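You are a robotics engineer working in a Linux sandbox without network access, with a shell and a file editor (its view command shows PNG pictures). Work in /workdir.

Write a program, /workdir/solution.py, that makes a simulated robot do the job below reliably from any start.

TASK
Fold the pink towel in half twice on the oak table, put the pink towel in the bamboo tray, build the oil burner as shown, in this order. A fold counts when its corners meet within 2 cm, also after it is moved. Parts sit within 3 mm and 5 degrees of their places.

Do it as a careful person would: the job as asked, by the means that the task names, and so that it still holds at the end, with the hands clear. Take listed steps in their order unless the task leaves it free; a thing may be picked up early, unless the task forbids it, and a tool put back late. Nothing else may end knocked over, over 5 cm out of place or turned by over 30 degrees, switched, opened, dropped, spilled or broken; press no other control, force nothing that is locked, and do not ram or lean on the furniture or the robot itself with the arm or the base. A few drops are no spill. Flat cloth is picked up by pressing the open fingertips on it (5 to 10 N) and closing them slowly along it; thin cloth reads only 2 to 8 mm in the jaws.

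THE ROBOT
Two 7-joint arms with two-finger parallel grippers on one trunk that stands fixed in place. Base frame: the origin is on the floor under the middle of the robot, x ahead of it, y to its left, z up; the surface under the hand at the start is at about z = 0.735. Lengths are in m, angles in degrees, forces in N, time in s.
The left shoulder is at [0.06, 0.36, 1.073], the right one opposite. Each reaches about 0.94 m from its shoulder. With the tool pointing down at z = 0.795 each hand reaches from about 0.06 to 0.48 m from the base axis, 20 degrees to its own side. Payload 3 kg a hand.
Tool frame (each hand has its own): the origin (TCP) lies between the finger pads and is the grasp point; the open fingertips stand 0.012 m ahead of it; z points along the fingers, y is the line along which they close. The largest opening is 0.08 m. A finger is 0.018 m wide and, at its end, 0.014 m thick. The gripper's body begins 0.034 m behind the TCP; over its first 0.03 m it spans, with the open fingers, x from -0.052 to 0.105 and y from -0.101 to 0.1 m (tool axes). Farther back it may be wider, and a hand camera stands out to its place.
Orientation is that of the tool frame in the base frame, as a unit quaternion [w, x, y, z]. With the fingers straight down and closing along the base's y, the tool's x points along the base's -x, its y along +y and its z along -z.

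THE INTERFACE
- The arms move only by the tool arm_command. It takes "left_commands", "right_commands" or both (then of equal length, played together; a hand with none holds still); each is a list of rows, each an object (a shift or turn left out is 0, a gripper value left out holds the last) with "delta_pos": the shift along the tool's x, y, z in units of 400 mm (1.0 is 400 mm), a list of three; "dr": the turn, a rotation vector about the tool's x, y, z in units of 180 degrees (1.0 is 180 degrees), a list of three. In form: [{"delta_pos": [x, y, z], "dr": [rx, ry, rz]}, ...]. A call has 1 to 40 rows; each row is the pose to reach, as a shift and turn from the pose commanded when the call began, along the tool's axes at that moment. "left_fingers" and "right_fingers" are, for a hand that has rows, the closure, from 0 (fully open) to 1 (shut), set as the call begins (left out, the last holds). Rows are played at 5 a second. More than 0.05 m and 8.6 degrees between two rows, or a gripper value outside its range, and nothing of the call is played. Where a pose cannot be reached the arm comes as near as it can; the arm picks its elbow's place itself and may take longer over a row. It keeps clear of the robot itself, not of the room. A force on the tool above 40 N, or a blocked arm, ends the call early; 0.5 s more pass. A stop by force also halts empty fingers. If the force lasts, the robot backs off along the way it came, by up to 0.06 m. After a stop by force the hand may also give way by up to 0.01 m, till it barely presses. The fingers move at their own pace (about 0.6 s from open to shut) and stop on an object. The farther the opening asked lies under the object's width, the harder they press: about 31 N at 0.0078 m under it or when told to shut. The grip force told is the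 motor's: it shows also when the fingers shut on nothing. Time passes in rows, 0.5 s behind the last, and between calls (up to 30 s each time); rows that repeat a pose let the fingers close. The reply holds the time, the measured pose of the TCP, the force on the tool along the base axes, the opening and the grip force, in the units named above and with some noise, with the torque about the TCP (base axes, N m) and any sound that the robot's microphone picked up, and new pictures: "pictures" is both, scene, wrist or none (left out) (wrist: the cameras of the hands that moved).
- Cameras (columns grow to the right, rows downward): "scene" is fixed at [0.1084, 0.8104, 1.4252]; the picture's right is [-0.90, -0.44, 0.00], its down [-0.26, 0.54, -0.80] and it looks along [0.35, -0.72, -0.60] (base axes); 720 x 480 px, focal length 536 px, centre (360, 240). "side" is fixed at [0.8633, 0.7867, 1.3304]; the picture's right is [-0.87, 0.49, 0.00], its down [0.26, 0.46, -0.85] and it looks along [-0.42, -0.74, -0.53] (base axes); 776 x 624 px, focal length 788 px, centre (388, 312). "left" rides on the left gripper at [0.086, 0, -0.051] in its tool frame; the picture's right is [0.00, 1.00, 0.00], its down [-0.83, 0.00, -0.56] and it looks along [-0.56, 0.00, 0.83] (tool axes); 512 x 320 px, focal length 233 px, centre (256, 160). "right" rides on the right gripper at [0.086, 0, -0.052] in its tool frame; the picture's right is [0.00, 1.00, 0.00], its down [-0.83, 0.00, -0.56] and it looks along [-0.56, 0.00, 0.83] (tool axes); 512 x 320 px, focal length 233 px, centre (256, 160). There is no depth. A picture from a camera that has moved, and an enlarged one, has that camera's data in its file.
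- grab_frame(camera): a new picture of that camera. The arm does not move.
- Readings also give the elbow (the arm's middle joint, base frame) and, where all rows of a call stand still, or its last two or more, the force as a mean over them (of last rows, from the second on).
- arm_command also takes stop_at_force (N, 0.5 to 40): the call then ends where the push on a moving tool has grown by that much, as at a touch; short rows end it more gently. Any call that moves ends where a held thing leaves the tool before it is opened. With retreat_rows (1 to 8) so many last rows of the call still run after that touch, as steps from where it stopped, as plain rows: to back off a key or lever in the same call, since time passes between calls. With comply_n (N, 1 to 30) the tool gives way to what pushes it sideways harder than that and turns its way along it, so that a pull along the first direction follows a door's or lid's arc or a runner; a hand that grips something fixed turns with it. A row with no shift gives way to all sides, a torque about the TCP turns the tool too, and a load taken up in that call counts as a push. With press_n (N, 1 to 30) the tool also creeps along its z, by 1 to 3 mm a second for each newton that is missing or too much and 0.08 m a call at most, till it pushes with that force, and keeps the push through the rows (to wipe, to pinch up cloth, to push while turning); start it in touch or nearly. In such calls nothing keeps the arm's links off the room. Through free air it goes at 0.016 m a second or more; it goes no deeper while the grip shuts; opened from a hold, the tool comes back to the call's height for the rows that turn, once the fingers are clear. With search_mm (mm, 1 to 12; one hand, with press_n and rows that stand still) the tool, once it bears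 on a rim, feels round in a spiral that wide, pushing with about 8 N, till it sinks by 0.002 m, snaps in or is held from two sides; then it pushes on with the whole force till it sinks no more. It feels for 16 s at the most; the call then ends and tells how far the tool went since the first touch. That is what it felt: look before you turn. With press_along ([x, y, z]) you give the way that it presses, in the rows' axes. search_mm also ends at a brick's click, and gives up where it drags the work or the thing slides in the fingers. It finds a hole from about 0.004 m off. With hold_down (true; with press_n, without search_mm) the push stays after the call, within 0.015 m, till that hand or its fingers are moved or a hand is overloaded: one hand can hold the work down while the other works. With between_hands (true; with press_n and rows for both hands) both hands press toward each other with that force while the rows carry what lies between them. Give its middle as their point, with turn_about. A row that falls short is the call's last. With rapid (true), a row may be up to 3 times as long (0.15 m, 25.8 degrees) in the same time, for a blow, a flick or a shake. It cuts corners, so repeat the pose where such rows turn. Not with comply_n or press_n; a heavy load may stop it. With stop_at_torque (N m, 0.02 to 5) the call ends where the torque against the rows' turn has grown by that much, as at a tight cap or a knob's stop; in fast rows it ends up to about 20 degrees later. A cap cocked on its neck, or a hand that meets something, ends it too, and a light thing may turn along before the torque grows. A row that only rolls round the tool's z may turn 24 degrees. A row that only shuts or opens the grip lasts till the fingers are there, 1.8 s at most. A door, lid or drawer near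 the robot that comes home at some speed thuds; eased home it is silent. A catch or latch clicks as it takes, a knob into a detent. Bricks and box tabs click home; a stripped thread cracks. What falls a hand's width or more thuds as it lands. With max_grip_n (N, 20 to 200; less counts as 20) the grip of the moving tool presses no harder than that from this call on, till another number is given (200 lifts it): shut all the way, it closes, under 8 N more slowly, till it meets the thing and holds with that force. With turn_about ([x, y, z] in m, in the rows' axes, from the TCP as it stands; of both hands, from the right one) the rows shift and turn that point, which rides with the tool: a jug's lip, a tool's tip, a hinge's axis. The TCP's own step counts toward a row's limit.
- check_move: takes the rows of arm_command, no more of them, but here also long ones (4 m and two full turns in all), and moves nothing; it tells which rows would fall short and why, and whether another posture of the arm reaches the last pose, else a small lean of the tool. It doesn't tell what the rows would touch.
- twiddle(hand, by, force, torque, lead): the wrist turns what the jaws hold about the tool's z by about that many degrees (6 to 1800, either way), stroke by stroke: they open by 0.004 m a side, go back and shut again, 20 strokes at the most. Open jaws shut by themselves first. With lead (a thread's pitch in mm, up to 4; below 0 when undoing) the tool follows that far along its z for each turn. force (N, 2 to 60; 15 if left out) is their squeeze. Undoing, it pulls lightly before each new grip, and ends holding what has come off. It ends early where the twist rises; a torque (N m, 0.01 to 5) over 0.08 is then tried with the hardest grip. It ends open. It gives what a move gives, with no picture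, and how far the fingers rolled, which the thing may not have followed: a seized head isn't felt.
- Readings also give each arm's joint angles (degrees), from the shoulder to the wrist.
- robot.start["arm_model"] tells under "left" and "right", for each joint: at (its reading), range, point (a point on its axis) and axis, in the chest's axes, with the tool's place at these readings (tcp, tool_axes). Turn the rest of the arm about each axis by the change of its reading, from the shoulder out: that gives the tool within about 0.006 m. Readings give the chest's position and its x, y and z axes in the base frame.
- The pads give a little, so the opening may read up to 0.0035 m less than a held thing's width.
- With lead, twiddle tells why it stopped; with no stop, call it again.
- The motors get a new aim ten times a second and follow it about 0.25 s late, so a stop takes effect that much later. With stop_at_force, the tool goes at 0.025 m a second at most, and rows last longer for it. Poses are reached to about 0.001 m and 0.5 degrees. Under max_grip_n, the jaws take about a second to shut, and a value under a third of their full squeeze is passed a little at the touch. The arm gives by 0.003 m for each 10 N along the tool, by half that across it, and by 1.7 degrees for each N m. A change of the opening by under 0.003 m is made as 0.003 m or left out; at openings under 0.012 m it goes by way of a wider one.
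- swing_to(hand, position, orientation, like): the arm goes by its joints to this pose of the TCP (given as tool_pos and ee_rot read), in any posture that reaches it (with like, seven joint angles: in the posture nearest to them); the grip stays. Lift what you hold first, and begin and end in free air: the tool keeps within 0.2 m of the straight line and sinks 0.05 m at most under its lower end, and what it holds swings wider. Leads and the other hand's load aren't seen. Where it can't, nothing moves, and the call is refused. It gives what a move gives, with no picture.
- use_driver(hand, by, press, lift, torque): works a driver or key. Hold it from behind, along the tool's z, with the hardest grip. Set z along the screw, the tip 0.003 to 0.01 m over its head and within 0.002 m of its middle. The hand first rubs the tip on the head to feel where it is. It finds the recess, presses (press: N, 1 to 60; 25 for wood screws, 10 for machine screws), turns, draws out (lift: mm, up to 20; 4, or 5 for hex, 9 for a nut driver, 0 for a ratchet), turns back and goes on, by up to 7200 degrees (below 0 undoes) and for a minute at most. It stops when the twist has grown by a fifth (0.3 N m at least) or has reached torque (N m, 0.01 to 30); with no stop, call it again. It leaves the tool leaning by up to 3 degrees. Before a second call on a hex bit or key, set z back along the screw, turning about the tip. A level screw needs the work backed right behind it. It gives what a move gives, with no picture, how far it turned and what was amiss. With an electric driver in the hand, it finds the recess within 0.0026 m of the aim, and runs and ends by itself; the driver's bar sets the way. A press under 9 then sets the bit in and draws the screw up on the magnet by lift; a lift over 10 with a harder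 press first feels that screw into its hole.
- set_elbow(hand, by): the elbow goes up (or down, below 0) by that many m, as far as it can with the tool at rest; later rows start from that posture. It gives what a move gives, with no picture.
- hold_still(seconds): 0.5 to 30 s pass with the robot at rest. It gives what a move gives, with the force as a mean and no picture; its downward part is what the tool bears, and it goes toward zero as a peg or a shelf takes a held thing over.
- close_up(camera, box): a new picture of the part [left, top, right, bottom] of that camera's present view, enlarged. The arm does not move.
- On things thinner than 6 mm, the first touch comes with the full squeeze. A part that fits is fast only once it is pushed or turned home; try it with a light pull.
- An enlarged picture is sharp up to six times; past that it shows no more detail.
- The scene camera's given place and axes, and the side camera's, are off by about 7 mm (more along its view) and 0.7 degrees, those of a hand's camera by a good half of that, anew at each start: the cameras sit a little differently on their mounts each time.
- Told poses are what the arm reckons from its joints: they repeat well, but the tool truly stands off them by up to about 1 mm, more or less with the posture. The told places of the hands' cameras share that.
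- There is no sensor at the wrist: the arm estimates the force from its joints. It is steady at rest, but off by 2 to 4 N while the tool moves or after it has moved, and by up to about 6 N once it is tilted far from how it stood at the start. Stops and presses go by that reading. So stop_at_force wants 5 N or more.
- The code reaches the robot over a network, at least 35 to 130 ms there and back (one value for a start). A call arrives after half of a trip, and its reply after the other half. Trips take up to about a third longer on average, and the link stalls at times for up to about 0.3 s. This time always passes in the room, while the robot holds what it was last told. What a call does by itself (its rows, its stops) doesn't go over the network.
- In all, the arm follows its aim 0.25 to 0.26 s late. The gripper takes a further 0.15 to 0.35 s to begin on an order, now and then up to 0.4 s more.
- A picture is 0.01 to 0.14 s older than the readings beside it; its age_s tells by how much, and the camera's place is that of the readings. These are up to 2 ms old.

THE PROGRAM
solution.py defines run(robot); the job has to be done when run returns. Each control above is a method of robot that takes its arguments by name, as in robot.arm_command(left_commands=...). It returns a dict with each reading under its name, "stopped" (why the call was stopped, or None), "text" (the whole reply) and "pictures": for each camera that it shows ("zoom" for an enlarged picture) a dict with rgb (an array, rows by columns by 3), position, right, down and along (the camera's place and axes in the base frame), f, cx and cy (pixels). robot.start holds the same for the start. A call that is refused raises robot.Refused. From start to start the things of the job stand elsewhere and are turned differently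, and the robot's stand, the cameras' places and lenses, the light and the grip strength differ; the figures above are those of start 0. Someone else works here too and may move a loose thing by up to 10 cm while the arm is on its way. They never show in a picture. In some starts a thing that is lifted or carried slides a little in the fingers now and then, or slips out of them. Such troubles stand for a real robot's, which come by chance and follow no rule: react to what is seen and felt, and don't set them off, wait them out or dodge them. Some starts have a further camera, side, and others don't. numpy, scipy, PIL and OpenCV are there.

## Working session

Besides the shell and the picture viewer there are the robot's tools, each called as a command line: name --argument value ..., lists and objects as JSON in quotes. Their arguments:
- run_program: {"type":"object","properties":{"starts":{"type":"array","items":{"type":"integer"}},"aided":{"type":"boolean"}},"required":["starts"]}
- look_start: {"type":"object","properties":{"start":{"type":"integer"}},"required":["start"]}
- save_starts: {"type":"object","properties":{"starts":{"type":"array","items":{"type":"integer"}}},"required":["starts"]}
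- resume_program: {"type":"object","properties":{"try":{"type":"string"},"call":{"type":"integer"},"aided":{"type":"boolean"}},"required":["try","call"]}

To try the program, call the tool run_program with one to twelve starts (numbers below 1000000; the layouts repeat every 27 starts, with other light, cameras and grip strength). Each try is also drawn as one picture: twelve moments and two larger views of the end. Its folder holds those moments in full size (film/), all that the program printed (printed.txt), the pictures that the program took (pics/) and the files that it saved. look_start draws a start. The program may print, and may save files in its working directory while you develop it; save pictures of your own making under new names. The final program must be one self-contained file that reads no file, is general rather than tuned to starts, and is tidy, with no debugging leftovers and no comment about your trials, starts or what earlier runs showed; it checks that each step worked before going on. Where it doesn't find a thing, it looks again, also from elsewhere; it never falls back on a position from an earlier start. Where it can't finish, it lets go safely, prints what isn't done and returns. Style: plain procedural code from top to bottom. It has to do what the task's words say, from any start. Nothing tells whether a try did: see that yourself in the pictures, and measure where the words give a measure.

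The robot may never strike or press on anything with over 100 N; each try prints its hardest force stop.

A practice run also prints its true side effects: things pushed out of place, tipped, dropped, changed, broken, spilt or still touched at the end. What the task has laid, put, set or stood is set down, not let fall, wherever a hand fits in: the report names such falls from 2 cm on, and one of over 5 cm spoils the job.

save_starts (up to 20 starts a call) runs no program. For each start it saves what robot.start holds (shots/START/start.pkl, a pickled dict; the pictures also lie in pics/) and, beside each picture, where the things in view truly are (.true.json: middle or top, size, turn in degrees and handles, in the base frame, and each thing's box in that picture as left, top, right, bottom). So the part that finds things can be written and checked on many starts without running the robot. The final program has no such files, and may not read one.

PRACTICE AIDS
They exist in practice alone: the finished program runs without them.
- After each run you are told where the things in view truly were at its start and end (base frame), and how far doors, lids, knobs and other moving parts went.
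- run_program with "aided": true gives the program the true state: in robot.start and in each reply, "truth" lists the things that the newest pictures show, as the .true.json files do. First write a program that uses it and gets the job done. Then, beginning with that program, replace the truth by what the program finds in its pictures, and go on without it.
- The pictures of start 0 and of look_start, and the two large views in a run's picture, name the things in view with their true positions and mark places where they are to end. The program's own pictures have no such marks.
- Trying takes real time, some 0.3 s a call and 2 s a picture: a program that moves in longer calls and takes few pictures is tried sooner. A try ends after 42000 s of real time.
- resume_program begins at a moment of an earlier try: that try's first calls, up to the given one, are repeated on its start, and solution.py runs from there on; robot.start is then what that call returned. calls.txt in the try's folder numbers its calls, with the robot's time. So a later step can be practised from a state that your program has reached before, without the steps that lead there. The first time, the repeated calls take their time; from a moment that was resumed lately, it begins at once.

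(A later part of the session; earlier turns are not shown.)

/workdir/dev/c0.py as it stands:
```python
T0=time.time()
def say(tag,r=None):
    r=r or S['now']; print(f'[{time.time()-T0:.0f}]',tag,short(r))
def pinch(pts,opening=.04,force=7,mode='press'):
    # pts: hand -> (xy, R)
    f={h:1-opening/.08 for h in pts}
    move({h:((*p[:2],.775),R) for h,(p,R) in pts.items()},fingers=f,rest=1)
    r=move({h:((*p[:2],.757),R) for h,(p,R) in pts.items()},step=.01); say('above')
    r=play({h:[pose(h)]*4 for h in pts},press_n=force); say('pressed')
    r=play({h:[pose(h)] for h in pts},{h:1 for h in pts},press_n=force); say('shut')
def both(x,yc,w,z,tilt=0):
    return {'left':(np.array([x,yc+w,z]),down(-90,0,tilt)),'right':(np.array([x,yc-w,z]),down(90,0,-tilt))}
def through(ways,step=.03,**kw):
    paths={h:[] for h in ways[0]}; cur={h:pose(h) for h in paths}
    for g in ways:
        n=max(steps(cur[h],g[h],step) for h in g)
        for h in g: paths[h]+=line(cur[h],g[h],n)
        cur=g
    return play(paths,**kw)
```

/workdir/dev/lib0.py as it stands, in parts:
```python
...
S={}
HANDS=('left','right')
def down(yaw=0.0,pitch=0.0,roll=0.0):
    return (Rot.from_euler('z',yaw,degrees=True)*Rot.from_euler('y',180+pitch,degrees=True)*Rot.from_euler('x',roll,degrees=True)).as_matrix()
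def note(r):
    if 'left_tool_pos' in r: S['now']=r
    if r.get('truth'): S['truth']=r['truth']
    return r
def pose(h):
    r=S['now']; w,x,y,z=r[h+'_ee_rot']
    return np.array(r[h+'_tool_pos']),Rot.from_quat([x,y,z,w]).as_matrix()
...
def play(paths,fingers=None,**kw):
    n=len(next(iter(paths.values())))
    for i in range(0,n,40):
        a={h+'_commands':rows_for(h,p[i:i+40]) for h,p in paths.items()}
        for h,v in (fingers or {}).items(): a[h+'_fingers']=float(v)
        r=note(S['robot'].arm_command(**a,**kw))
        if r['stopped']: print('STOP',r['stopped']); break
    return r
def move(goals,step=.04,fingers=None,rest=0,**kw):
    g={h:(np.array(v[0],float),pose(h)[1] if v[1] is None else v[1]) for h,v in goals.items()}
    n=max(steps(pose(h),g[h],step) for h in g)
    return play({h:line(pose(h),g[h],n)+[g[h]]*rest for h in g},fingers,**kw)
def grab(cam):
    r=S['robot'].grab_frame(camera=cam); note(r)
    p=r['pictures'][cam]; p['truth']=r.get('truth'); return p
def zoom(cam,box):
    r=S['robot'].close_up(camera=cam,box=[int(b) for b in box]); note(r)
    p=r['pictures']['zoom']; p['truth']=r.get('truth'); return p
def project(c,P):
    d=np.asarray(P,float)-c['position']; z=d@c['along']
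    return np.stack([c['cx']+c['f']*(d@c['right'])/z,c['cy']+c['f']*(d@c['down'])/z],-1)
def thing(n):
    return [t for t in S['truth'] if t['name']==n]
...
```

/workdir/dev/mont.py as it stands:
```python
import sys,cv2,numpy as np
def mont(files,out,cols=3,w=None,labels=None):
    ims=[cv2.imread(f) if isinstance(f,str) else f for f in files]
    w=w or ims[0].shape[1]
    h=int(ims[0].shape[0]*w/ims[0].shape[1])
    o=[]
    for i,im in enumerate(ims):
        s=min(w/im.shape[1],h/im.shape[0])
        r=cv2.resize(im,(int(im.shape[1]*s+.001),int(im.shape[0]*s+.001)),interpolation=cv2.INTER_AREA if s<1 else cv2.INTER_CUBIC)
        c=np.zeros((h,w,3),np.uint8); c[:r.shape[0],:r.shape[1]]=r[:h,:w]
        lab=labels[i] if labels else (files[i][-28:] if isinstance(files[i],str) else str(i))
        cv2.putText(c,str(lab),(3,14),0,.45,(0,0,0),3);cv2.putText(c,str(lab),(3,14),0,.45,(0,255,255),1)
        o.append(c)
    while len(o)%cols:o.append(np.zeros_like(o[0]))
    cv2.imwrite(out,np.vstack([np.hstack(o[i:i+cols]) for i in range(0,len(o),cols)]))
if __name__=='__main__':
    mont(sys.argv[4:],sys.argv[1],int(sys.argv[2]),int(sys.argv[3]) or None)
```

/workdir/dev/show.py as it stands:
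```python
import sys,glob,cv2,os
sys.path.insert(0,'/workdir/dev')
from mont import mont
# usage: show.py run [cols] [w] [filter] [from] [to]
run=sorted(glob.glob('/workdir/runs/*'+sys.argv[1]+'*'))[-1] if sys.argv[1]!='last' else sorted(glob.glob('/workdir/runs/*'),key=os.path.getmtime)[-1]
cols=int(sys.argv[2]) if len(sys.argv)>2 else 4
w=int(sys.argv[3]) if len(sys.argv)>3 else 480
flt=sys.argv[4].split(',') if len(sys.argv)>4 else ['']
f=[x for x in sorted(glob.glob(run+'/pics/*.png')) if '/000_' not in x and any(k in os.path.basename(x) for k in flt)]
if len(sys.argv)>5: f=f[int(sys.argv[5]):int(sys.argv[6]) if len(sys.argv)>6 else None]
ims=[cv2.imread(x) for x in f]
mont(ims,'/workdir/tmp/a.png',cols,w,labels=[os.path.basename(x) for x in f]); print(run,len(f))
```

run_program --starts '[19,22,21]' --aided true

```text
start 19: the program ran to its end; ended at 29 s after 20 calls; force stops 0; side effects: none; picture: runs/006_start19/film.png
truly, at the start (base frame, m): pink towel middle [0.52, -0.092, 0.754], its own corners [[0.53, -0.027, 0.738], [0.396, -0.103, 0.738], [0.601, -0.217, 0.739], [0.639, 0.007, 0.739]], 34% lying open; oak table top [0.635, -0.04, 0.735], turned -90.0 degrees; bamboo tray top [0.495, -0.385, 0.74], turned -90.0 degrees; burner base middle [0.62, 0.311, 0.746], turned -100.0 degrees; unlit tealight middle [0.347, 0.127, 0.743], turned 78.0 degrees; burner chimney middle [0.533, 0.393, 0.773], turned -100.0 degrees; oil dish middle [0.321, 0.236, 0.745], turned -32.0 degrees; geranium oil bottle middle [0.349, 0.37, 0.765], turned -32.0 degrees; geranium oil bottle middle [0.467, 0.343, 0.769], turned 41.0 degrees; oil burner leaflet middle [0.824, 0.012, 0.868], turned -88.0 degrees; burner parts tray middle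 [0.545, 0.335, 0.739], turned -100.0 degrees; bamboo tray middle [0.495, -0.385, 0.745], turned -90.0 degrees
truly, at the end (base frame, m): pink towel middle [0.46, -0.063, 0.738], its own corners [[0.592, 0.146, 0.738], [0.619, -0.247, 0.739], [0.328, -0.27, 0.742], [0.3, 0.115, 0.746]], 100% lying open; oak table top [0.635, -0.04, 0.735], turned -90.0 degrees; bamboo tray top [0.495, -0.385, 0.74], turned -90.0 degrees; burner base middle [0.62, 0.311, 0.746], turned -100.0 degrees; unlit tealight middle [0.343, 0.173, 0.743], turned 64.0 degrees; burner chimney middle [0.533, 0.393, 0.773], turned -100.0 degrees; oil dish middle [0.321, 0.236, 0.745], turned -32.0 degrees; geranium oil bottle middle [0.349, 0.37, 0.765], turned -32.0 degrees; geranium oil bottle middle [0.467, 0.343, 0.769], turned 41.0 degrees; burner parts tray middle [0.545, 0.335, 0.739], turned -100.0 degrees; oil burner leaflet middle [0.824, 0.012, 0.868], turned -88.0 degrees
start own [[0.53, -0.027, 0.738], [0.396, -0.103, 0.738], [0.601, -0.217, 0.739], [0.639, 0.007, 0.739]] open 0.34 top 0.797 sides [0.154 0.235 0.227 0.114] {}
[11] above l p=[0.6256, -0.0086, 0.757] F=[-1.3, 0.9, 0.3] gap=0.04 g=0.1 | r p=[0.5918, -0.199, 0.7571] F=[1.5, 0.1, 0.9] gap=0.04 g=0.0 t=7.0
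[19] pressed l p=[0.627, -0.0084, 0.7512] F=[-2.3, 2.3, 5.3] gap=0.0402 g=0.2 | r p=[0.5927, -0.1991, 0.754] F=[-0.3, -0.5, 4.9] gap=0.0402 g=0.2 t=8.4
[31] shut l p=[0.6271, -0.0089, 0.7512] F=[-0.6, -1.8, 6.3] gap=0.0043 g=22.8 | r p=[0.5936, -0.199, 0.7549] F=[-0.8, -0.9, 7.9] gap=0.0043 g=22.5 t=10.6
[41] lift l p=[0.6249, -0.0068, 0.7954] F=[0.7, 0.5, 0.4] gap=0.0043 g=23.0 | r p=[0.5911, -0.199, 0.7964] F=[1.0, -0.7, -1.8] gap=0.0035 g=22.9 t=11.9
[54] up l p=[0.5646, 0.0747, 1.0695] F=[0.0, 1.0, 0.2] gap=0.0043 g=22.9 | r p=[0.5649, -0.1759, 1.0696] F=[1.0, 0.0, -0.6] gap=0.0035 g=22.8 t=14.3
STOP stopped in row 7 (right hand): the force on the tool changed by as much as was asked; the commanded pose now lies on the row's line, as far along as the tool got
[62] taut l p=[0.5633, 0.0984, 1.0706] F=[0.0, -1.8, 0.1] gap=0.0043 g=22.7 | r p=[0.5646, -0.1985, 1.0704] F=[0.5, 3.8, -0.4] gap=0.0035 g=22.8 t=16.4
taut own [[0.586, 0.135, 0.798], [0.53, -0.226, 0.769], [0.563, -0.27, 1.026], [0.564, 0.107, 1.055]] open 0.1 top 1.069 sides [0.366 0.263 0.378 0.259] {}
[87] laid l p=[0.336, 0.0955, 0.7567] F=[0.3, -1.4, 5.6] gap=0.0043 g=23.0 | r p=[0.3339, -0.1963, 0.7569] F=[2.7, 0.9, 2.5] gap=0.0035 g=22.9 t=21.1
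laid own [[0.592, 0.146, 0.738], [0.619, -0.247, 0.739], [0.328, -0.269, 0.742], [0.336, 0.104, 0.742]] open 0.96 top 0.756 sides [0.394 0.292 0.373 0.259] {}
[97] open l p=[0.3352, 0.0963, 0.7556] F=[-1.0, 1.1, 1.3] gap=0.0405 g=0.0 | r p=[0.3337, -0.1968, 0.7569] F=[1.7, 0.0, 1.4] gap=0.0405 g=0.1 t=23.0
[104] away l p=[0.399, 0.35, 0.9994] F=[-0.5, -0.3, 0.2] gap=0.0799 g=0.0 | r p=[0.4943, -0.051, 1.0502] F=[0.7, -1.7, -0.3] gap=0.0799 g=0.0 t=28.8
end own [[0.592, 0.146, 0.738], [0.619, -0.247, 0.739], [0.328, -0.27, 0.742], [0.3, 0.115, 0.746]] open 1.0 top 0.746 sides [0.394 0.292 0.386 0.294] {}

start 22: the program ran to its end; ended at 27 s after 20 calls; force stops 0; side effects: none; picture: runs/006_start22/film.png
truly, at the start (base frame, m): pink towel middle [0.675, -0.144, 0.754], its own corners [[0.661, -0.074, 0.738], [0.558, -0.188, 0.738], [0.779, -0.232, 0.738], [0.744, -0.02, 0.74]], 34% lying open; oak table top [0.785, -0.09, 0.735], turned -90.0 degrees; bamboo tray top [0.645, -0.435, 0.74], turned -90.0 degrees; burner base middle [0.729, 0.193, 0.746], turned -86.0 degrees; unlit tealight middle [0.477, 0.133, 0.743], turned -18.0 degrees; burner chimney middle [0.58, 0.115, 0.773], turned -64.0 degrees; oil dish middle [0.64, 0.441, 0.745], turned 7.0 degrees; geranium oil bottle middle [0.656, 0.141, 0.769], turned 72.0 degrees; geranium oil bottle middle [0.589, 0.364, 0.765], turned 4.0 degrees; burner parts tray middle [0.651, 0.197, 0.739], turned -86.0 degrees; bamboo tray middle [0.645, -0.435, 0.745], turned -90.0 degrees
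truly, at the end (base frame, m): pink towel middle [0.786, -0.156, 0.751], its own corners [[0.839, 0.025, 0.739], [0.785, -0.303, 0.738], [0.879, -0.256, 0.738], [0.659, -0.012, 0.738]], 38% lying open; oak table top [0.785, -0.09, 0.735], turned -90.0 degrees; bamboo tray top [0.645, -0.435, 0.74], turned -90.0 degrees; burner base middle [0.729, 0.193, 0.746], turned -86.0 degrees; unlit tealight middle [0.477, 0.133, 0.743], turned -18.0 degrees; burner chimney middle [0.58, 0.115, 0.773], turned -64.0 degrees; oil dish middle [0.64, 0.441, 0.745], turned 7.0 degrees; geranium oil bottle middle [0.656, 0.141, 0.769], turned 72.0 degrees; geranium oil bottle middle [0.589, 0.364, 0.765], turned 4.0 degrees; till cash drawer middle [0.24, 0.685, 0.956], slid to 0.0 (shut 0.0, open 0.3); burner parts tray middle [0.651, 0.197, 0.739], turned -86.0 degrees; oil burner leaflet middle [0.999, -0.195, 0.868], turned -85.0 degrees
truly, parts that move: till cash drawer slides from 0 (shut) to 300 (open) mm: 0 at the start, 0 to 0 on the way, 0 at the end
start own [[0.661, -0.074, 0.738], [0.558, -0.188, 0.738], [0.779, -0.232, 0.738], [0.744, -0.02, 0.74]] open 0.34 top 0.798 sides [0.154 0.225 0.215 0.099] {}
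[12] above l p=[0.7355, -0.0382, 0.7568] F=[-0.3, 1.1, -0.8] gap=0.04 g=0.2 | r p=[0.7663, -0.2175, 0.7576] F=[0.4, 0.7, 1.3] gap=0.04 g=0.1 t=7.7
[19] pressed l p=[0.7369, -0.0387, 0.7505] F=[-1.6, 2.2, 7.6] gap=0.04 g=0.0 | r p=[0.7661, -0.2177, 0.7539] F=[-0.1, -0.9, 3.2] gap=0.04 g=0.4 t=9.1
[34] shut l p=[0.7367, -0.0391, 0.7508] F=[-1.6, 0.1, 5.6] gap=0.0042 g=44.6 | r p=[0.7666, -0.2172, 0.7554] F=[-1.5, -0.8, 7.2] gap=0.0026 g=44.3 t=11.7
[44] lift l p=[0.7351, -0.0373, 0.7958] F=[-0.3, -1.1, -0.7] gap=0.0042 g=44.7 | r p=[0.7634, -0.2179, 0.7951] F=[-0.5, -0.2, -0.6] gap=0.0026 g=45.1 t=13.2
[58] up l p=[0.7162, 0.0257, 1.0694] F=[-0.9, -0.1, -0.6] gap=0.0039 g=44.8 | r p=[0.7134, -0.2246, 1.0701] F=[-0.4, 0.4, 0.3] gap=0.0026 g=45.0 t=15.8
STOP stopped in row 6 (right hand): the force on the tool changed by as much as was asked; the commanded pose now lies on the row's line, as far along as the tool got
[66] taut l p=[0.7151, 0.0419, 1.0711] F=[-0.2, -2.9, -0.9] gap=0.0039 g=44.5 | r p=[0.7139, -0.2409, 1.0697] F=[0.8, 3.4, -0.2] gap=0.0026 g=44.8 t=17.7
taut own [[0.724, 0.062, 0.798], [0.68, -0.295, 0.769], [0.781, -0.241, 1.038], [0.716, 0.057, 1.059]] open 0.11 top 1.074 sides [0.361 0.292 0.306 0.261] {}
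[74] laid l p=[0.7737, 0.0407, 1.0525] F=[0.8, -1.5, -2.0] gap=0.0039 g=44.6 | r p=[0.7976, -0.2397, 1.0471] F=[-0.2, 1.8, 1.4] gap=0.0026 g=45.1 t=19.2
laid own [[0.733, 0.066, 0.784], [0.774, -0.297, 0.746], [0.87, -0.269, 1.019], [0.775, 0.056, 1.041]] open 0.13 top 1.056 sides [0.367 0.291 0.339 0.261] {}
[81] open l p=[0.7744, 0.042, 1.0529] F=[-0.3, 0.6, -1.6] gap=0.04 g=0.0 | r p=[0.7979, -0.2404, 1.047] F=[1.2, -1.9, 2.3] gap=0.0395 g=0.0 t=20.8
[88] away l p=[0.4005, 0.3505, 1.0002] F=[0.0, -0.6, 0.2] gap=0.0801 g=0.1 | r p=[0.6454, -0.0991, 1.0498] F=[-2.0, 0.5, 2.0] gap=0.0796 g=0.1 t=27.1
end own [[0.839, 0.025, 0.739], [0.785, -0.303, 0.738], [0.879, -0.256, 0.738], [0.659, -0.012, 0.738]] open 0.38 top 0.797 sides [0.332 0.105 0.329 0.184] {}

start 21: the program ran to its end; ended at 31 s after 20 calls; force stops 0; side effects: none; picture: runs/006_start21/film.png
truly, at the start (base frame, m): pink towel middle [0.523, -0.049, 0.754], its own corners [[0.513, 0.021, 0.738], [0.406, -0.089, 0.738], [0.625, -0.142, 0.74], [0.582, 0.078, 0.739]], 34% lying open; oak table top [0.635, -0.09, 0.735], turned -90.0 degrees; bamboo tray top [0.495, -0.435, 0.74], turned -90.0 degrees; burner base middle [0.563, 0.245, 0.746], turned -90.0 degrees; unlit tealight middle [0.548, 0.437, 0.743], turned -107.0 degrees; burner chimney middle [0.463, 0.31, 0.773], turned -90.0 degrees; oil dish middle [0.424, 0.449, 0.745], turned 74.0 degrees; geranium oil bottle middle [0.332, 0.094, 0.765], turned 130.0 degrees; geranium oil bottle middle [0.674, 0.238, 0.765], turned -30.0 degrees; burner parts tray middle [0.485, 0.255, 0.739], turned -90.0 degrees; oil burner leaflet middle [0.813, -0.058, 0.868], turned -75.0 degrees; bamboo tray middle [0.495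, -0.435, 0.745], turned -90.0 degrees; succulent middle [0.958, 0.45, 0.824], turned -90.0 degrees
truly, at the end (base frame, m): pink towel middle [0.461, -0.122, 0.738], its own corners [[0.587, 0.087, 0.738], [0.62, -0.307, 0.738], [0.329, -0.323, 0.747], [0.305, 0.063, 0.742]], 98% lying open; oak table top [0.635, -0.09, 0.735], turned -90.0 degrees; bamboo tray top [0.495, -0.435, 0.74], turned -90.0 degrees; burner base middle [0.563, 0.245, 0.746], turned -90.0 degrees; unlit tealight middle [0.548, 0.437, 0.743], turned -107.0 degrees; burner chimney middle [0.463, 0.31, 0.773], turned -90.0 degrees; oil dish middle [0.424, 0.449, 0.745], turned 74.0 degrees; geranium oil bottle middle [0.332, 0.094, 0.765], turned 130.0 degrees; geranium oil bottle middle [0.674, 0.238, 0.765], turned -30.0 degrees; burner parts tray middle [0.485, 0.255, 0.739], turned -90.0 degrees; oil burner leaflet middle [0.813, -0.058, 0.868], turned -75.0 degrees
start own [[0.513, 0.021, 0.738], [0.406, -0.089, 0.738], [0.625, -0.142, 0.74], [0.582, 0.078, 0.739]] open 0.34 top 0.798 sides [0.153 0.225 0.224 0.09 ] {}
[11] above l p=[0.5755, 0.059, 0.7572] F=[0.7, 0.1, 0.4] gap=0.0399 g=0.0 | r p=[0.6114, -0.1279, 0.7569] F=[1.2, 0.2, 1.1] gap=0.0399 g=0.1 t=6.8
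[19] pressed l p=[0.5756, 0.059, 0.7536] F=[-0.8, -2.0, 6.3] gap=0.0401 g=0.5 | r p=[0.6115, -0.1277, 0.7538] F=[-0.7, 0.7, 4.2] gap=0.0401 g=0.1 t=8.1
[52] shut l p=[0.5758, 0.0587, 0.7517] F=[0.3, -0.6, 5.9] gap=0.0042 g=9.1 | r p=[0.6115, -0.1271, 0.7535] F=[-1.3, 1.2, 7.2] gap=0.004 g=6.7 t=13.6
[59] lift l p=[0.5746, 0.0599, 0.7962] F=[1.5, -1.3, -0.1] gap=0.0042 g=8.9 | r p=[0.6104, -0.1287, 0.7973] F=[0.6, 0.3, -1.3] gap=0.0038 g=6.4 t=14.9
[71] up l p=[0.5659, 0.0249, 1.0698] F=[0.1, 0.6, -1.0] gap=0.0042 g=8.5 | r p=[0.5657, -0.2236, 1.0708] F=[1.3, 0.7, -0.5] gap=0.0038 g=5.9 t=17.4
STOP stopped in row 6 (left hand): the force on the tool changed by as much as was asked; the commanded pose now lies on the row's line, as far along as the tool got
[78] taut l p=[0.5656, 0.0445, 1.0704] F=[-0.1, -1.7, -0.9] gap=0.0042 g=9.0 | r p=[0.5664, -0.243, 1.0707] F=[0.4, 2.1, -1.5] gap=0.0036 g=6.5 t=19.2
taut own [[0.572, 0.078, 0.797], [0.537, -0.275, 0.763], [0.626, -0.283, 1.043], [0.584, 0.048, 1.047]] open 0.09 top 1.069 sides [0.356 0.294 0.334 0.252] {}
[100] laid l p=[0.3364, 0.0406, 0.7565] F=[1.0, 0.5, 1.4] gap=0.0042 g=9.0 | r p=[0.3346, -0.2424, 0.7556] F=[1.6, 1.8, 1.3] gap=0.0036 g=5.8 t=23.8
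laid own [[0.587, 0.087, 0.738], [0.619, -0.307, 0.738], [0.333, -0.325, 0.749], [0.359, 0.043, 0.742]] open 0.92 top 0.761 sides [0.395 0.287 0.369 0.232] {}
[105] open l p=[0.3361, 0.0406, 0.7562] F=[-1.1, -0.6, 2.9] gap=0.0401 g=0.1 | r p=[0.3347, -0.2429, 0.7559] F=[1.1, 2.0, 0.3] gap=0.0397 g=0.1 t=25.2
[114] away l p=[0.4016, 0.3495, 1.0002] F=[-0.6, -1.2, 0.3] gap=0.08 g=0.0 | r p=[0.496, -0.101, 1.0505] F=[-2.2, -1.2, 1.2] gap=0.0796 g=0.0 t=30.5
end own [[0.587, 0.087, 0.738], [0.62, -0.307, 0.738], [0.329, -0.323, 0.747], [0.305, 0.063, 0.742]] open 0.98 top 0.75 sides [0.395 0.292 0.387 0.283] {}
```

```bash
cd /workdir; for d in $(ls -d runs/* | tail -3); do echo $d; cat $d/printed.txt; done; python3 dev/mont.py tmp/a.png 6 320 $(for d in $(ls -d runs/* | tail -3); do ls $d/pics/*.png | grep -v -e 000_ -e scene | tail -6; done)
```

```text
runs/006_start19
start own [[0.53, -0.027, 0.738], [0.396, -0.103, 0.738], [0.601, -0.217, 0.739], [0.639, 0.007, 0.739]] open 0.34 top 0.797 sides [0.154 0.235 0.227 0.114] {}
[11] above l p=[0.6256, -0.0086, 0.757] F=[-1.3, 0.9, 0.3] gap=0.04 g=0.1 | r p=[0.5918, -0.199, 0.7571] F=[1.5, 0.1, 0.9] gap=0.04 g=0.0 t=7.0
[19] pressed l p=[0.627, -0.0084, 0.7512] F=[-2.3, 2.3, 5.3] gap=0.0402 g=0.2 | r p=[0.5927, -0.1991, 0.754] F=[-0.3, -0.5, 4.9] gap=0.0402 g=0.2 t=8.4
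[31] shut l p=[0.6271, -0.0089, 0.7512] F=[-0.6, -1.8, 6.3] gap=0.0043 g=22.8 | r p=[0.5936, -0.199, 0.7549] F=[-0.8, -0.9, 7.9] gap=0.0043 g=22.5 t=10.6
[41] lift l p=[0.6249, -0.0068, 0.7954] F=[0.7, 0.5, 0.4] gap=0.0043 g=23.0 | r p=[0.5911, -0.199, 0.7964] F=[1.0, -0.7, -1.8] gap=0.0035 g=22.9 t=11.9
[54] up l p=[0.5646, 0.0747, 1.0695] F=[0.0, 1.0, 0.2] gap=0.0043 g=22.9 | r p=[0.5649, -0.1759, 1.0696] F=[1.0, 0.0, -0.6] gap=0.0035 g=22.8 t=14.3
STOP stopped in row 7 (right hand): the force on the tool changed by as much as was asked; the commanded pose now lies on the row's line, as far along as the tool got
[62] taut l p=[0.5633, 0.0984, 1.0706] F=[0.0, -1.8, 0.1] gap=0.0043 g=22.7 | r p=[0.5646, -0.1985, 1.0704] F=[0.5, 3.8, -0.4] gap=0.0035 g=22.8 t=16.4
taut own [[0.586, 0.135, 0.798], [0.53, -0.226, 0.769], [0.563, -0.27, 1.026], [0.564, 0.107, 1.055]] open 0.1 top 1.069 sides [0.366 0.263 0.378 0.259] {}
[87] laid l p=[0.336, 0.0955, 0.7567] F=[0.3, -1.4, 5.6] gap=0.0043 g=23.0 | r p=[0.3339, -0.1963, 0.7569] F=[2.7, 0.9, 2.5] gap=0.0035 g=22.9 t=21.1
laid own [[0.592, 0.146, 0.738], [0.619, -0.247, 0.739], [0.328, -0.269, 0.742], [0.336, 0.104, 0.742]] open 0.96 top 0.756 sides [0.394 0.292 0.373 0.259] {}
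[97] open l p=[0.3352, 0.0963, 0.7556] F=[-1.0, 1.1, 1.3] gap=0.0405 g=0.0 | r p=[0.3337, -0.1968, 0.7569] F=[1.7, 0.0, 1.4] gap=0.0405 g=0.1 t=23.0
[104] away l p=[0.399, 0.35, 0.9994] F=[-0.5, -0.3, 0.2] gap=0.0799 g=0.0 | r p=[0.4943, -0.051, 1.0502] F=[0.7, -1.7, -0.3] gap=0.0799 g=0.0 t=28.8
end own [[0.592, 0.146, 0.738], [0.619, -0.247, 0.739], [0.328, -0.27, 0.742], [0.3, 0.115, 0.746]] open 1.0 top 0.746 sides [0.394 0.292 0.386 0.294] {}
runs/006_start21
start own [[0.513, 0.021, 0.738], [0.406, -0.089, 0.738], [0.625, -0.142, 0.74], [0.582, 0.078, 0.739]] open 0.34 top 0.798 sides [0.153 0.225 0.224 0.09 ] {}
[11] above l p=[0.5755, 0.059, 0.7572] F=[0.7, 0.1, 0.4] gap=0.0399 g=0.0 | r p=[0.6114, -0.1279, 0.7569] F=[1.2, 0.2, 1.1] gap=0.0399 g=0.1 t=6.8
[19] pressed l p=[0.5756, 0.059, 0.7536] F=[-0.8, -2.0, 6.3] gap=0.0401 g=0.5 | r p=[0.6115, -0.1277, 0.7538] F=[-0.7, 0.7, 4.2] gap=0.0401 g=0.1 t=8.1
[52] shut l p=[0.5758, 0.0587, 0.7517] F=[0.3, -0.6, 5.9] gap=0.0042 g=9.1 | r p=[0.6115, -0.1271, 0.7535] F=[-1.3, 1.2, 7.2] gap=0.004 g=6.7 t=13.6
[59] lift l p=[0.5746, 0.0599, 0.7962] F=[1.5, -1.3, -0.1] gap=0.0042 g=8.9 | r p=[0.6104, -0.1287, 0.7973] F=[0.6, 0.3, -1.3] gap=0.0038 g=6.4 t=14.9
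[71] up l p=[0.5659, 0.0249, 1.0698] F=[0.1, 0.6, -1.0] gap=0.0042 g=8.5 | r p=[0.5657, -0.2236, 1.0708] F=[1.3, 0.7, -0.5] gap=0.0038 g=5.9 t=17.4
STOP stopped in row 6 (left hand): the force on the tool changed by as much as was asked; the commanded pose now lies on the row's line, as far along as the tool got
[78] taut l p=[0.5656, 0.0445, 1.0704] F=[-0.1, -1.7, -0.9] gap=0.0042 g=9.0 | r p=[0.5664, -0.243, 1.0707] F=[0.4, 2.1, -1.5] gap=0.0036 g=6.5 t=19.2
taut own [[0.572, 0.078, 0.797], [0.537, -0.275, 0.763], [0.626, -0.283, 1.043], [0.584, 0.048, 1.047]] open 0.09 top 1.069 sides [0.356 0.294 0.334 0.252] {}
[100] laid l p=[0.3364, 0.0406, 0.7565] F=[1.0, 0.5, 1.4] gap=0.0042 g=9.0 | r p=[0.3346, -0.2424, 0.7556] F=[1.6, 1.8, 1.3] gap=0.0036 g=5.8 t=23.8
laid own [[0.587, 0.087, 0.738], [0.619, -0.307, 0.738], [0.333, -0.325, 0.749], [0.359, 0.043, 0.742]] open 0.92 top 0.761 sides [0.395 0.287 0.369 0.232] {}
[105] open l p=[0.3361, 0.0406, 0.7562] F=[-1.1, -0.6, 2.9] gap=0.0401 g=0.1 | r p=[0.3347, -0.2429, 0.7559] F=[1.1, 2.0, 0.3] gap=0.0397 g=0.1 t=25.2
[114] away l p=[0.4016, 0.3495, 1.0002] F=[-0.6, -1.2, 0.3] gap=0.08 g=0.0 | r p=[0.496, -0.101, 1.0505] F=[-2.2, -1.2, 1.2] gap=0.0796 g=0.0 t=30.5
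end own [[0.587, 0.087, 0.738], [0.62, -0.307, 0.738], [0.329, -0.323, 0.747], [0.305, 0.063, 0.742]] open 0.98 top 0.75 sides [0.395 0.292 0.387 0.283] {}
runs/006_start22
start own [[0.661, -0.074, 0.738], [0.558, -0.188, 0.738], [0.779, -0.232, 0.738], [0.744, -0.02, 0.74]] open 0.34 top 0.798 sides [0.154 0.225 0.215 0.099] {}
[12] above l p=[0.7355, -0.0382, 0.7568] F=[-0.3, 1.1, -0.8] gap=0.04 g=0.2 | r p=[0.7663, -0.2175, 0.7576] F=[0.4, 0.7, 1.3] gap=0.04 g=0.1 t=7.7
[19] pressed l p=[0.7369, -0.0387, 0.7505] F=[-1.6, 2.2, 7.6] gap=0.04 g=0.0 | r p=[0.7661, -0.2177, 0.7539] F=[-0.1, -0.9, 3.2] gap=0.04 g=0.4 t=9.1
[34] shut l p=[0.7367, -0.0391, 0.7508] F=[-1.6, 0.1, 5.6] gap=0.0042 g=44.6 | r p=[0.7666, -0.2172, 0.7554] F=[-1.5, -0.8, 7.2] gap=0.0026 g=44.3 t=11.7
[44] lift l p=[0.7351, -0.0373, 0.7958] F=[-0.3, -1.1, -0.7] gap=0.0042 g=44.7 | r p=[0.7634, -0.2179, 0.7951] F=[-0.5, -0.2, -0.6] gap=0.0026 g=45.1 t=13.2
[58] up l p=[0.7162, 0.0257, 1.0694] F=[-0.9, -0.1, -0.6] gap=0.0039 g=44.8 | r p=[0.7134, -0.2246, 1.0701] F=[-0.4, 0.4, 0.3] gap=0.0026 g=45.0 t=15.8
STOP stopped in row 6 (right hand): the force on the tool changed by as much as was asked; the commanded pose now lies on the row's line, as far along as the tool got
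[66] taut l p=[0.7151, 0.0419, 1.0711] F=[-0.2, -2.9, -0.9] gap=0.0039 g=44.5 | r p=[0.7139, -0.2409, 1.0697] F=[0.8, 3.4, -0.2] gap=0.0026 g=44.8 t=17.7
taut own [[0.724, 0.062, 0.798], [0.68, -0.295, 0.769], [0.781, -0.241, 1.038], [0.716, 0.057, 1.059]] open 0.11 top 1.074 sides [0.361 0.292 0.306 0.261] {}
[74] laid l p=[0.7737, 0.0407, 1.0525] F=[0.8, -1.5, -2.0] gap=0.0039 g=44.6 | r p=[0.7976, -0.2397, 1.0471] F=[-0.2, 1.8, 1.4] gap=0.0026 g=45.1 t=19.2
laid own [[0.733, 0.066, 0.784], [0.774, -0.297, 0.746], [0.87, -0.269, 1.019], [0.775, 0.056, 1.041]] open 0.13 top 1.056 sides [0.367 0.291 0.339 0.261] {}
[81] open l p=[0.7744, 0.042, 1.0529] F=[-0.3, 0.6, -1.6] gap=0.04 g=0.0 | r p=[0.7979, -0.2404, 1.047] F=[1.2, -1.9, 2.3] gap=0.0395 g=0.0 t=20.8
[88] away l p=[0.4005, 0.3505, 1.0002] F=[0.0, -0.6, 0.2] gap=0.0801 g=0.1 | r p=[0.6454, -0.0991, 1.0498] F=[-2.0, 0.5, 2.0] gap=0.0796 g=0.1 t=27.1
end own [[0.839, 0.025, 0.739], [0.785, -0.303, 0.738], [0.879, -0.256, 0.738], [0.659, -0.012, 0.738]] open 0.38 top 0.797 sides [0.332 0.105 0.329 0.184] {}
```

View /workdir/tmp/a.png

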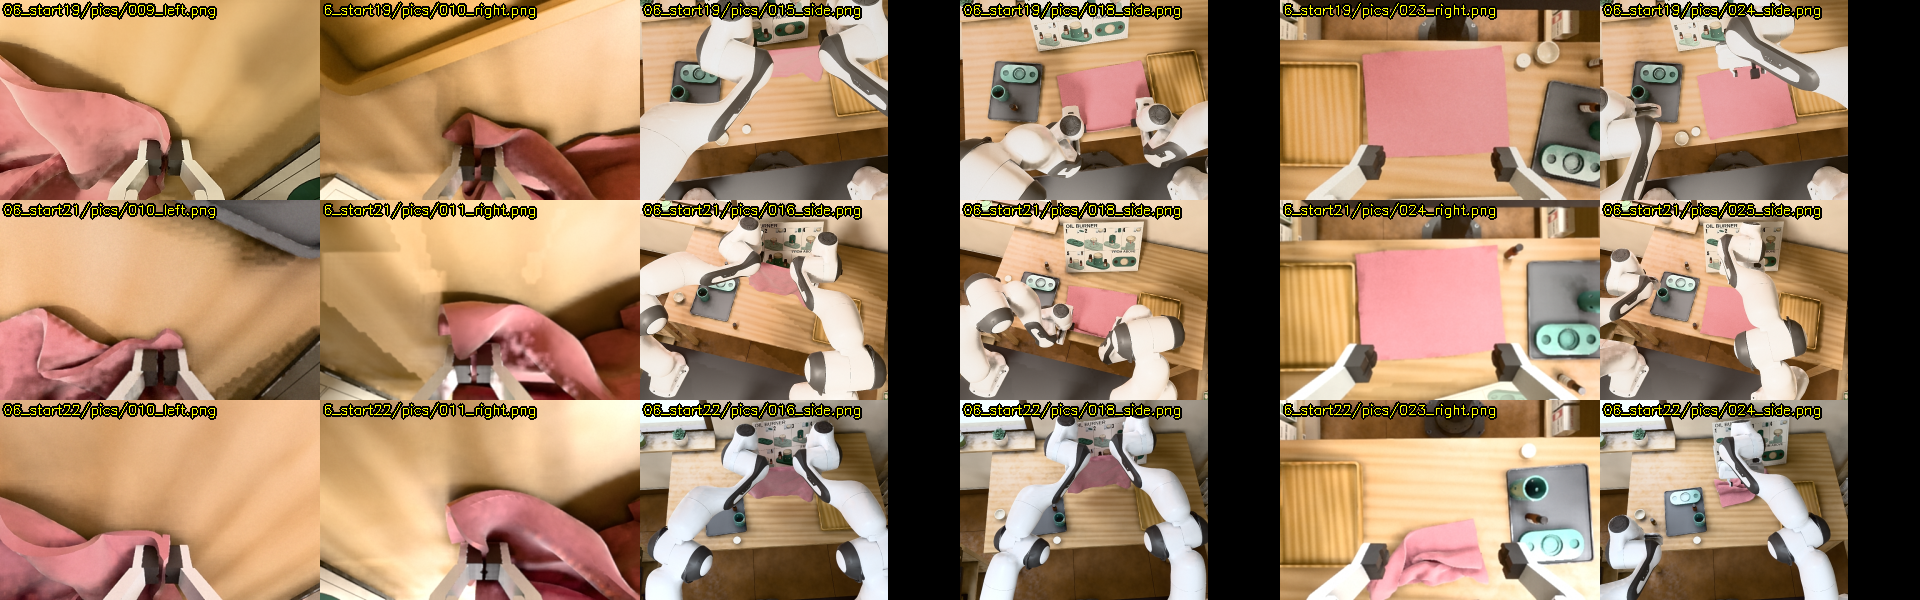

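```bash
cd /workdir; cat >> dev/c0.py <<'E'
def short(r):
    return ' | '.join(f"{np.round(r[h+'_tool_pos'],3).tolist()} Fz={r[h+'_contact_force'][2]} gap={r[h+'_finger_gap']*1000:.1f} g={r[h+'_grip_force']}" for h in HANDS)
def tow(tag='',cam='right'):
    if cam: grab(cam)
    t=thing('pink towel')
    if not t: print(tag,'no towel'); return None
    t=t[0]; c=np.array(t['own_corners'])
    print(tag,'own',' '.join(','.join(f'{v*1000:.0f}' for v in p) for p in c),'open',t['lies_open'],'top',t['top_z'])
    return c
def tips(h): return zoom(h,[176,170,336,270])
def unit(v): return np.asarray(v,float)/np.linalg.norm(v)
E
cat > dev/e5.py <<'E'
def run(robot):
    S['robot']=robot; note(robot.start)
    c=tow('start')
    for offs,op in (((.008,0),.04),((-.008,-.014),.04),((.002,-.004),.026)):
        e=unit(c[0]-c[1]); n=np.array([e[1],-e[0],0]); a=np.degrees(np.arctan2(n[1],n[0]))
        L=c[0]-.025*e+offs[0]*n; R=c[1]+.025*e+offs[1]*n
        RL,RR=down(a-90),down(a+90)
        move({'left':((*L[:2],.83),RL),'right':((*R[:2],.83),RR)})
        pinch({'left':(L,RL),'right':(R,RR)},op)
        tips('left');tips('right'); tow('pinched',None)
        move({'left':((*(L-.02*n)[:2],.80),RL),'right':((*(R-.02*n)[:2],.80),RR)},step=.015); say('lift')
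        tips('left');tips('right'); tow('lifted',None)
        move({'left':((*(L)[:2],.757),RL),'right':((*(R)[:2],.757),RR)},step=.015)
        play({h:[pose(h)] for h in HANDS},{h:.5 for h in HANDS})
        move({'left':((*L[:2],.83),RL),'right':((*R[:2],.83),RR)})
        c=tow('released')
E
cat dev/lib0.py dev/c0.py dev/e5.py > solution.py
```

```text
(no output)
```

resume_program --try "006_start19" --call 20 --aided true

```text
start 19: the program ran to its end; ended at 68 s after 43 calls; force stops 0; side effects: none; picture: runs/007_start19/film.png
truly, at the start (base frame, m): pink towel middle [0.52, -0.092, 0.754], its own corners [[0.53, -0.027, 0.738], [0.396, -0.103, 0.738], [0.601, -0.217, 0.739], [0.639, 0.007, 0.739]], 34% lying open; oak table top [0.635, -0.04, 0.735], turned -90.0 degrees; bamboo tray top [0.495, -0.385, 0.74], turned -90.0 degrees; burner base middle [0.62, 0.311, 0.746], turned -100.0 degrees; unlit tealight middle [0.347, 0.127, 0.743], turned 78.0 degrees; burner chimney middle [0.533, 0.393, 0.773], turned -100.0 degrees; oil dish middle [0.321, 0.236, 0.745], turned -32.0 degrees; geranium oil bottle middle [0.349, 0.37, 0.765], turned -32.0 degrees; geranium oil bottle middle [0.467, 0.343, 0.769], turned 41.0 degrees; oil burner leaflet middle [0.824, 0.012, 0.868], turned -88.0 degrees; burner parts tray middle [0.545, 0.335, 0.739], turned -100.0 degrees; bamboo tray middle [0.495, -0.385, 0.745], turned -90.0 degrees
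truly, at the end (base frame, m): pink towel middle [0.485, -0.067, 0.738], its own corners [[0.628, 0.132, 0.738], [0.644, -0.25, 0.742], [0.355, -0.27, 0.745], [0.334, 0.122, 0.746]], 98% lying open; oak table top [0.635, -0.04, 0.735], turned -90.0 degrees; bamboo tray top [0.495, -0.385, 0.74], turned -90.0 degrees; burner base middle [0.62, 0.311, 0.746], turned -100.0 degrees; unlit tealight middle [0.343, 0.173, 0.743], turned 64.0 degrees; burner chimney middle [0.533, 0.393, 0.773], turned -100.0 degrees; oil dish middle [0.321, 0.236, 0.745], turned -32.0 degrees; geranium oil bottle middle [0.349, 0.37, 0.765], turned -32.0 degrees; geranium oil bottle middle [0.467, 0.343, 0.769], turned 41.0 degrees; oil burner leaflet middle [0.824, 0.012, 0.868], turned -88.0 degrees; bamboo tray middle [0.495, -0.385, 0.745], turned -90.0 degrees; burner parts tray middle [0.545, 0.335, 0.739], turned -100.0 degrees
start own 592,146,738 619,-247,739 328,-270,742 300,115,746 open 1.0 top 0.746
[121] above [0.602, 0.122, 0.758] Fz=1.4 gap=40.0 g=0.1 | [0.618, -0.222, 0.757] Fz=1.5 gap=40.0 g=0.0
[128] pressed [0.602, 0.122, 0.752] Fz=4.2 gap=40.0 g=0.1 | [0.617, -0.222, 0.752] Fz=2.2 gap=40.0 g=0.1
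[138] shut [0.602, 0.122, 0.752] Fz=6.4 gap=0.0 g=17.9 | [0.617, -0.222, 0.751] Fz=6.7 gap=0.0 g=18.6
pinched own 608,147,738 627,-246,738 333,-269,741 316,125,746 open 1.0 top 0.746
[144] lift [0.582, 0.12, 0.798] Fz=0.6 gap=0.0 g=17.7 | [0.597, -0.224, 0.797] Fz=-0.3 gap=0.0 g=18.4
lifted own 608,146,738 629,-245,739 333,-269,741 316,125,746 open 1.0 top 0.746
released own 608,146,738 629,-245,739 333,-269,741 316,125,746 open 1.0 top 0.746
[158] above [0.601, 0.12, 0.757] Fz=2.2 gap=40.0 g=0.1 | [0.613, -0.22, 0.758] Fz=0.8 gap=40.0 g=0.1
[163] pressed [0.601, 0.12, 0.752] Fz=3.6 gap=40.0 g=0.2 | [0.614, -0.22, 0.751] Fz=6.6 gap=40.5 g=1.0
[171] shut [0.6, 0.12, 0.752] Fz=5.8 gap=0.0 g=18.2 | [0.614, -0.22, 0.751] Fz=6.1 gap=4.6 g=23.0
pinched own 607,141,737 623,-244,738 353,-270,744 321,120,746 open 0.95 top 0.754
[181] lift [0.582, 0.119, 0.798] Fz=-0.3 gap=0.0 g=18.4 | [0.593, -0.223, 0.796] Fz=-0.9 gap=4.3 g=22.5
lifted own 617,131,738 604,-245,783 353,-270,744 323,121,746 open 0.93 top 0.8
released own 617,131,738 640,-250,738 356,-271,745 323,120,746 open 0.97 top 0.747
[206] above [0.621, 0.106, 0.757] Fz=0.7 gap=25.9 g=0.1 | [0.634, -0.225, 0.757] Fz=0.8 gap=26.5 g=0.1
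[213] pressed [0.621, 0.106, 0.752] Fz=5.2 gap=26.2 g=0.3 | [0.634, -0.226, 0.751] Fz=4.2 gap=26.5 g=0.3
[220] shut [0.621, 0.105, 0.751] Fz=6.6 gap=0.0 g=17.7 | [0.634, -0.225, 0.751] Fz=6.5 gap=0.0 g=17.8
pinched own 628,133,738 640,-247,738 355,-270,745 334,122,746 open 0.97 top 0.746
[225] lift [0.601, 0.106, 0.797] Fz=-1.5 gap=0.0 g=17.9 | [0.614, -0.227, 0.797] Fz=-0.7 gap=0.0 g=17.7
lifted own 628,132,738 644,-250,742 355,-270,745 334,122,746 open 0.98 top 0.746
released own 628,132,738 644,-250,742 355,-270,745 334,122,746 open 0.98 top 0.746
```

```bash
cd /workdir; python3 dev/show.py last 4 400 zoom
```

```text
/workdir/runs/007_start19 12
```

View /workdir/tmp/a.png

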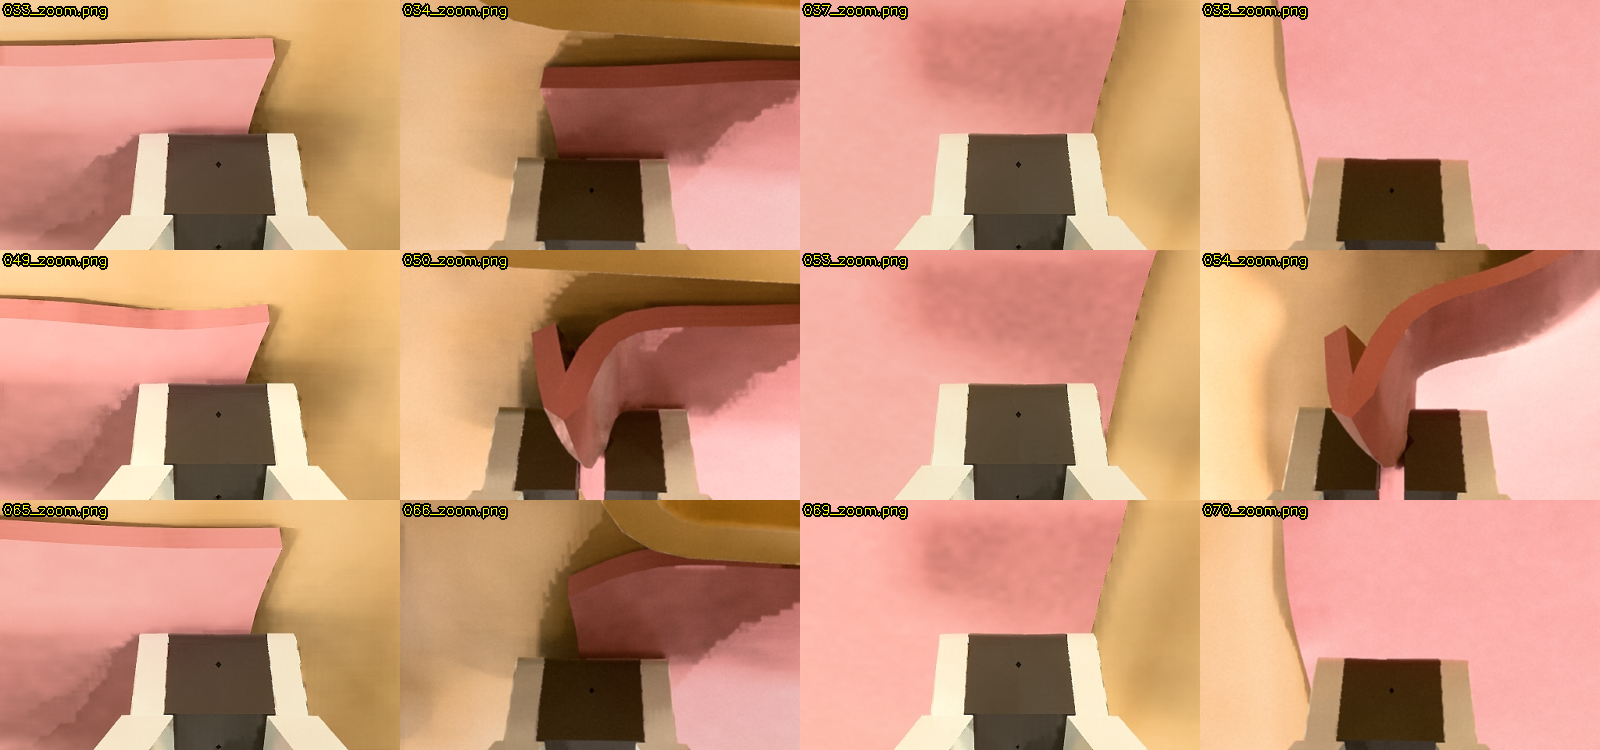

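```bash
cd /workdir; cat >> dev/c0.py <<'E'
def pinch(pts,opening=.04,force=7,shut=1):
    f={h:1-opening/.08 for h in pts}
    move({h:((*p[:2],p[2]+.035),R) for h,(p,R) in pts.items()},fingers=f,rest=1)
    r=move({h:((*p[:2],p[2]+.015),R) for h,(p,R) in pts.items()},step=.01)
    r=play({h:[pose(h)]*3 for h in pts},press_n=force); say('pressed')
    r=play({h:[pose(h)] for h in pts},{h:shut[h] if isinstance(shut,dict) else shut for h in pts},press_n=force); say('shut')
def spot(cam,P,half=40):
    c=grab(cam); u,v=project(c,P); u=np.clip(u,half*1.6,512-half*1.6); v=np.clip(v,half,320-half)
    return zoom(cam,[u-half*1.6,v-half,u+half*1.6,v+half])
def wide(h): return zoom(h,[96,80,416,280])
E
cat > dev/e6.py <<'E'
def run(robot):
    S['robot']=robot; note(robot.start)
    c=tow('start')
    e=unit(c[0]-c[1]); n=np.array([e[1],-e[0],0]); a=np.degrees(np.arctan2(n[1],n[0]))
    RL,RR=down(a-90),down(a+90)
    off=.028
    L=c[0]-.025*e-off*n; R=c[1]+.025*e-off*n
    move({'left':((*L[:2],.83),RL),'right':((*R[:2],.83),RR)})
    pinch({'left':(L,RL),'right':(R,RR)},.04,shut={'left':1,'right':.92})
    tips('left');tips('right'); c2=tow('pinched',None)
    def at(s,z): return {'left':(np.array([*(L-s*n)[:2],z]),RL),'right':(np.array([*(R-s*n)[:2],z]),RR)}
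    through([at(.005,.78),at(.05,.825),at(.118,.845)],step=.02); say('top')
    wide('left');wide('right'); c2=tow('top',None)
    through([at(.18,.815),at(.22,.785)],step=.02); say('near')
    wide('left');wide('right'); c2=tow('near',None)
    through([at(.292-2*off-.005,.765)],step=.01); say('down')
    wide('left');wide('right'); c2=tow('down',None)
    play({h:[pose(h)] for h in HANDS},{h:.5 for h in HANDS})
    wide('left');wide('right'); c2=tow('open',None)
    through([at(.292-2*off-.005,.80)],step=.02)
    wide('left');wide('right'); c2=tow('up',None)
    move({'left':((.4,.35,1.0),down(0)),'right':((.45,-.05,1.0),down(0,34))},fingers={'left':0,'right':0})
    c=tow('end'); 
E
cat dev/lib0.py dev/c0.py dev/e6.py > solution.py
```

```text
(no output)
```

resume_program --try "006_start19" --call 20 --aided true

```text
start 19: the program ran to its end; ended at 51 s after 25 calls; force stops 0; side effects: none; picture: runs/008_start19/film.png
truly, at the start (base frame, m): pink towel middle [0.52, -0.092, 0.754], its own corners [[0.53, -0.027, 0.738], [0.396, -0.103, 0.738], [0.601, -0.217, 0.739], [0.639, 0.007, 0.739]], 34% lying open; oak table top [0.635, -0.04, 0.735], turned -90.0 degrees; bamboo tray top [0.495, -0.385, 0.74], turned -90.0 degrees; burner base middle [0.62, 0.311, 0.746], turned -100.0 degrees; unlit tealight middle [0.347, 0.127, 0.743], turned 78.0 degrees; burner chimney middle [0.533, 0.393, 0.773], turned -100.0 degrees; oil dish middle [0.321, 0.236, 0.745], turned -32.0 degrees; geranium oil bottle middle [0.349, 0.37, 0.765], turned -32.0 degrees; geranium oil bottle middle [0.467, 0.343, 0.769], turned 41.0 degrees; oil burner leaflet middle [0.824, 0.012, 0.868], turned -88.0 degrees; burner parts tray middle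 [0.545, 0.335, 0.739], turned -100.0 degrees; bamboo tray middle [0.495, -0.385, 0.745], turned -90.0 degrees
truly, at the end (base frame, m): pink towel middle [0.421, -0.081, 0.743], its own corners [[0.579, 0.037, 0.738], [0.409, -0.257, 0.765], [0.354, -0.271, 0.747], [0.315, 0.118, 0.746]], 61% lying open; oak table top [0.635, -0.04, 0.735], turned -90.0 degrees; bamboo tray top [0.495, -0.385, 0.74], turned -90.0 degrees; burner base middle [0.62, 0.311, 0.746], turned -100.0 degrees; unlit tealight middle [0.343, 0.173, 0.743], turned 64.0 degrees; burner chimney middle [0.533, 0.393, 0.773], turned -100.0 degrees; oil dish middle [0.321, 0.236, 0.745], turned -32.0 degrees; geranium oil bottle middle [0.349, 0.37, 0.765], turned -32.0 degrees; geranium oil bottle middle [0.467, 0.343, 0.769], turned 41.0 degrees; burner parts tray middle [0.545, 0.335, 0.739], turned -100.0 degrees; oil burner leaflet middle [0.824, 0.012, 0.868], turned -88.0 degrees; bamboo tray middle [0.495, -0.385, 0.745], turned -90.0 degrees
start own 592,146,738 619,-247,739 328,-270,742 300,115,746 open 1.0 top 0.746
[14] pressed [0.566, 0.119, 0.752] Fz=5.8 gap=40.0 g=0.1 | [0.59, -0.224, 0.752] Fz=4.5 gap=40.0 g=0.1
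[22] shut [0.566, 0.118, 0.752] Fz=7.3 gap=0.0 g=18.1 | [0.59, -0.224, 0.751] Fz=7.1 gap=7.8 g=3.8
pinched own 595,145,738 612,-245,738 341,-271,743 309,119,746 open 0.97 top 0.749
STOP stopped in row 3 (right hand): the held thing left the tool; the commanded pose is now the measured one
[28] top [0.557, 0.119, 0.78] Fz=0.0 gap=0.0 g=18.4 | [0.581, -0.225, 0.78] Fz=-0.7 gap=6.2 g=0.9
top own 603,139,738 609,-217,738 340,-271,743 309,119,746 open 0.97 top 0.778
[43] near [0.346, 0.104, 0.786] Fz=0.8 gap=0.0 g=18.1 | [0.37, -0.239, 0.786] Fz=0.7 gap=6.2 g=0.3
near own 583,43,738 404,-229,753 340,-271,743 316,120,746 open 0.62 top 0.791
[51] down [0.336, 0.103, 0.765] Fz=1.1 gap=0.0 g=17.9 | [0.359, -0.24, 0.765] Fz=1.4 gap=6.2 g=0.5
down own 578,37,738 400,-229,748 343,-271,745 316,120,746 open 0.61 top 0.776
open own 579,37,738 416,-226,748 355,-271,748 315,118,745 open 0.61 top 0.777
up own 579,37,738 409,-257,765 354,-271,747 315,118,746 open 0.61 top 0.777
end own 579,37,738 409,-257,765 354,-271,747 315,118,746 open 0.61 top 0.777
```

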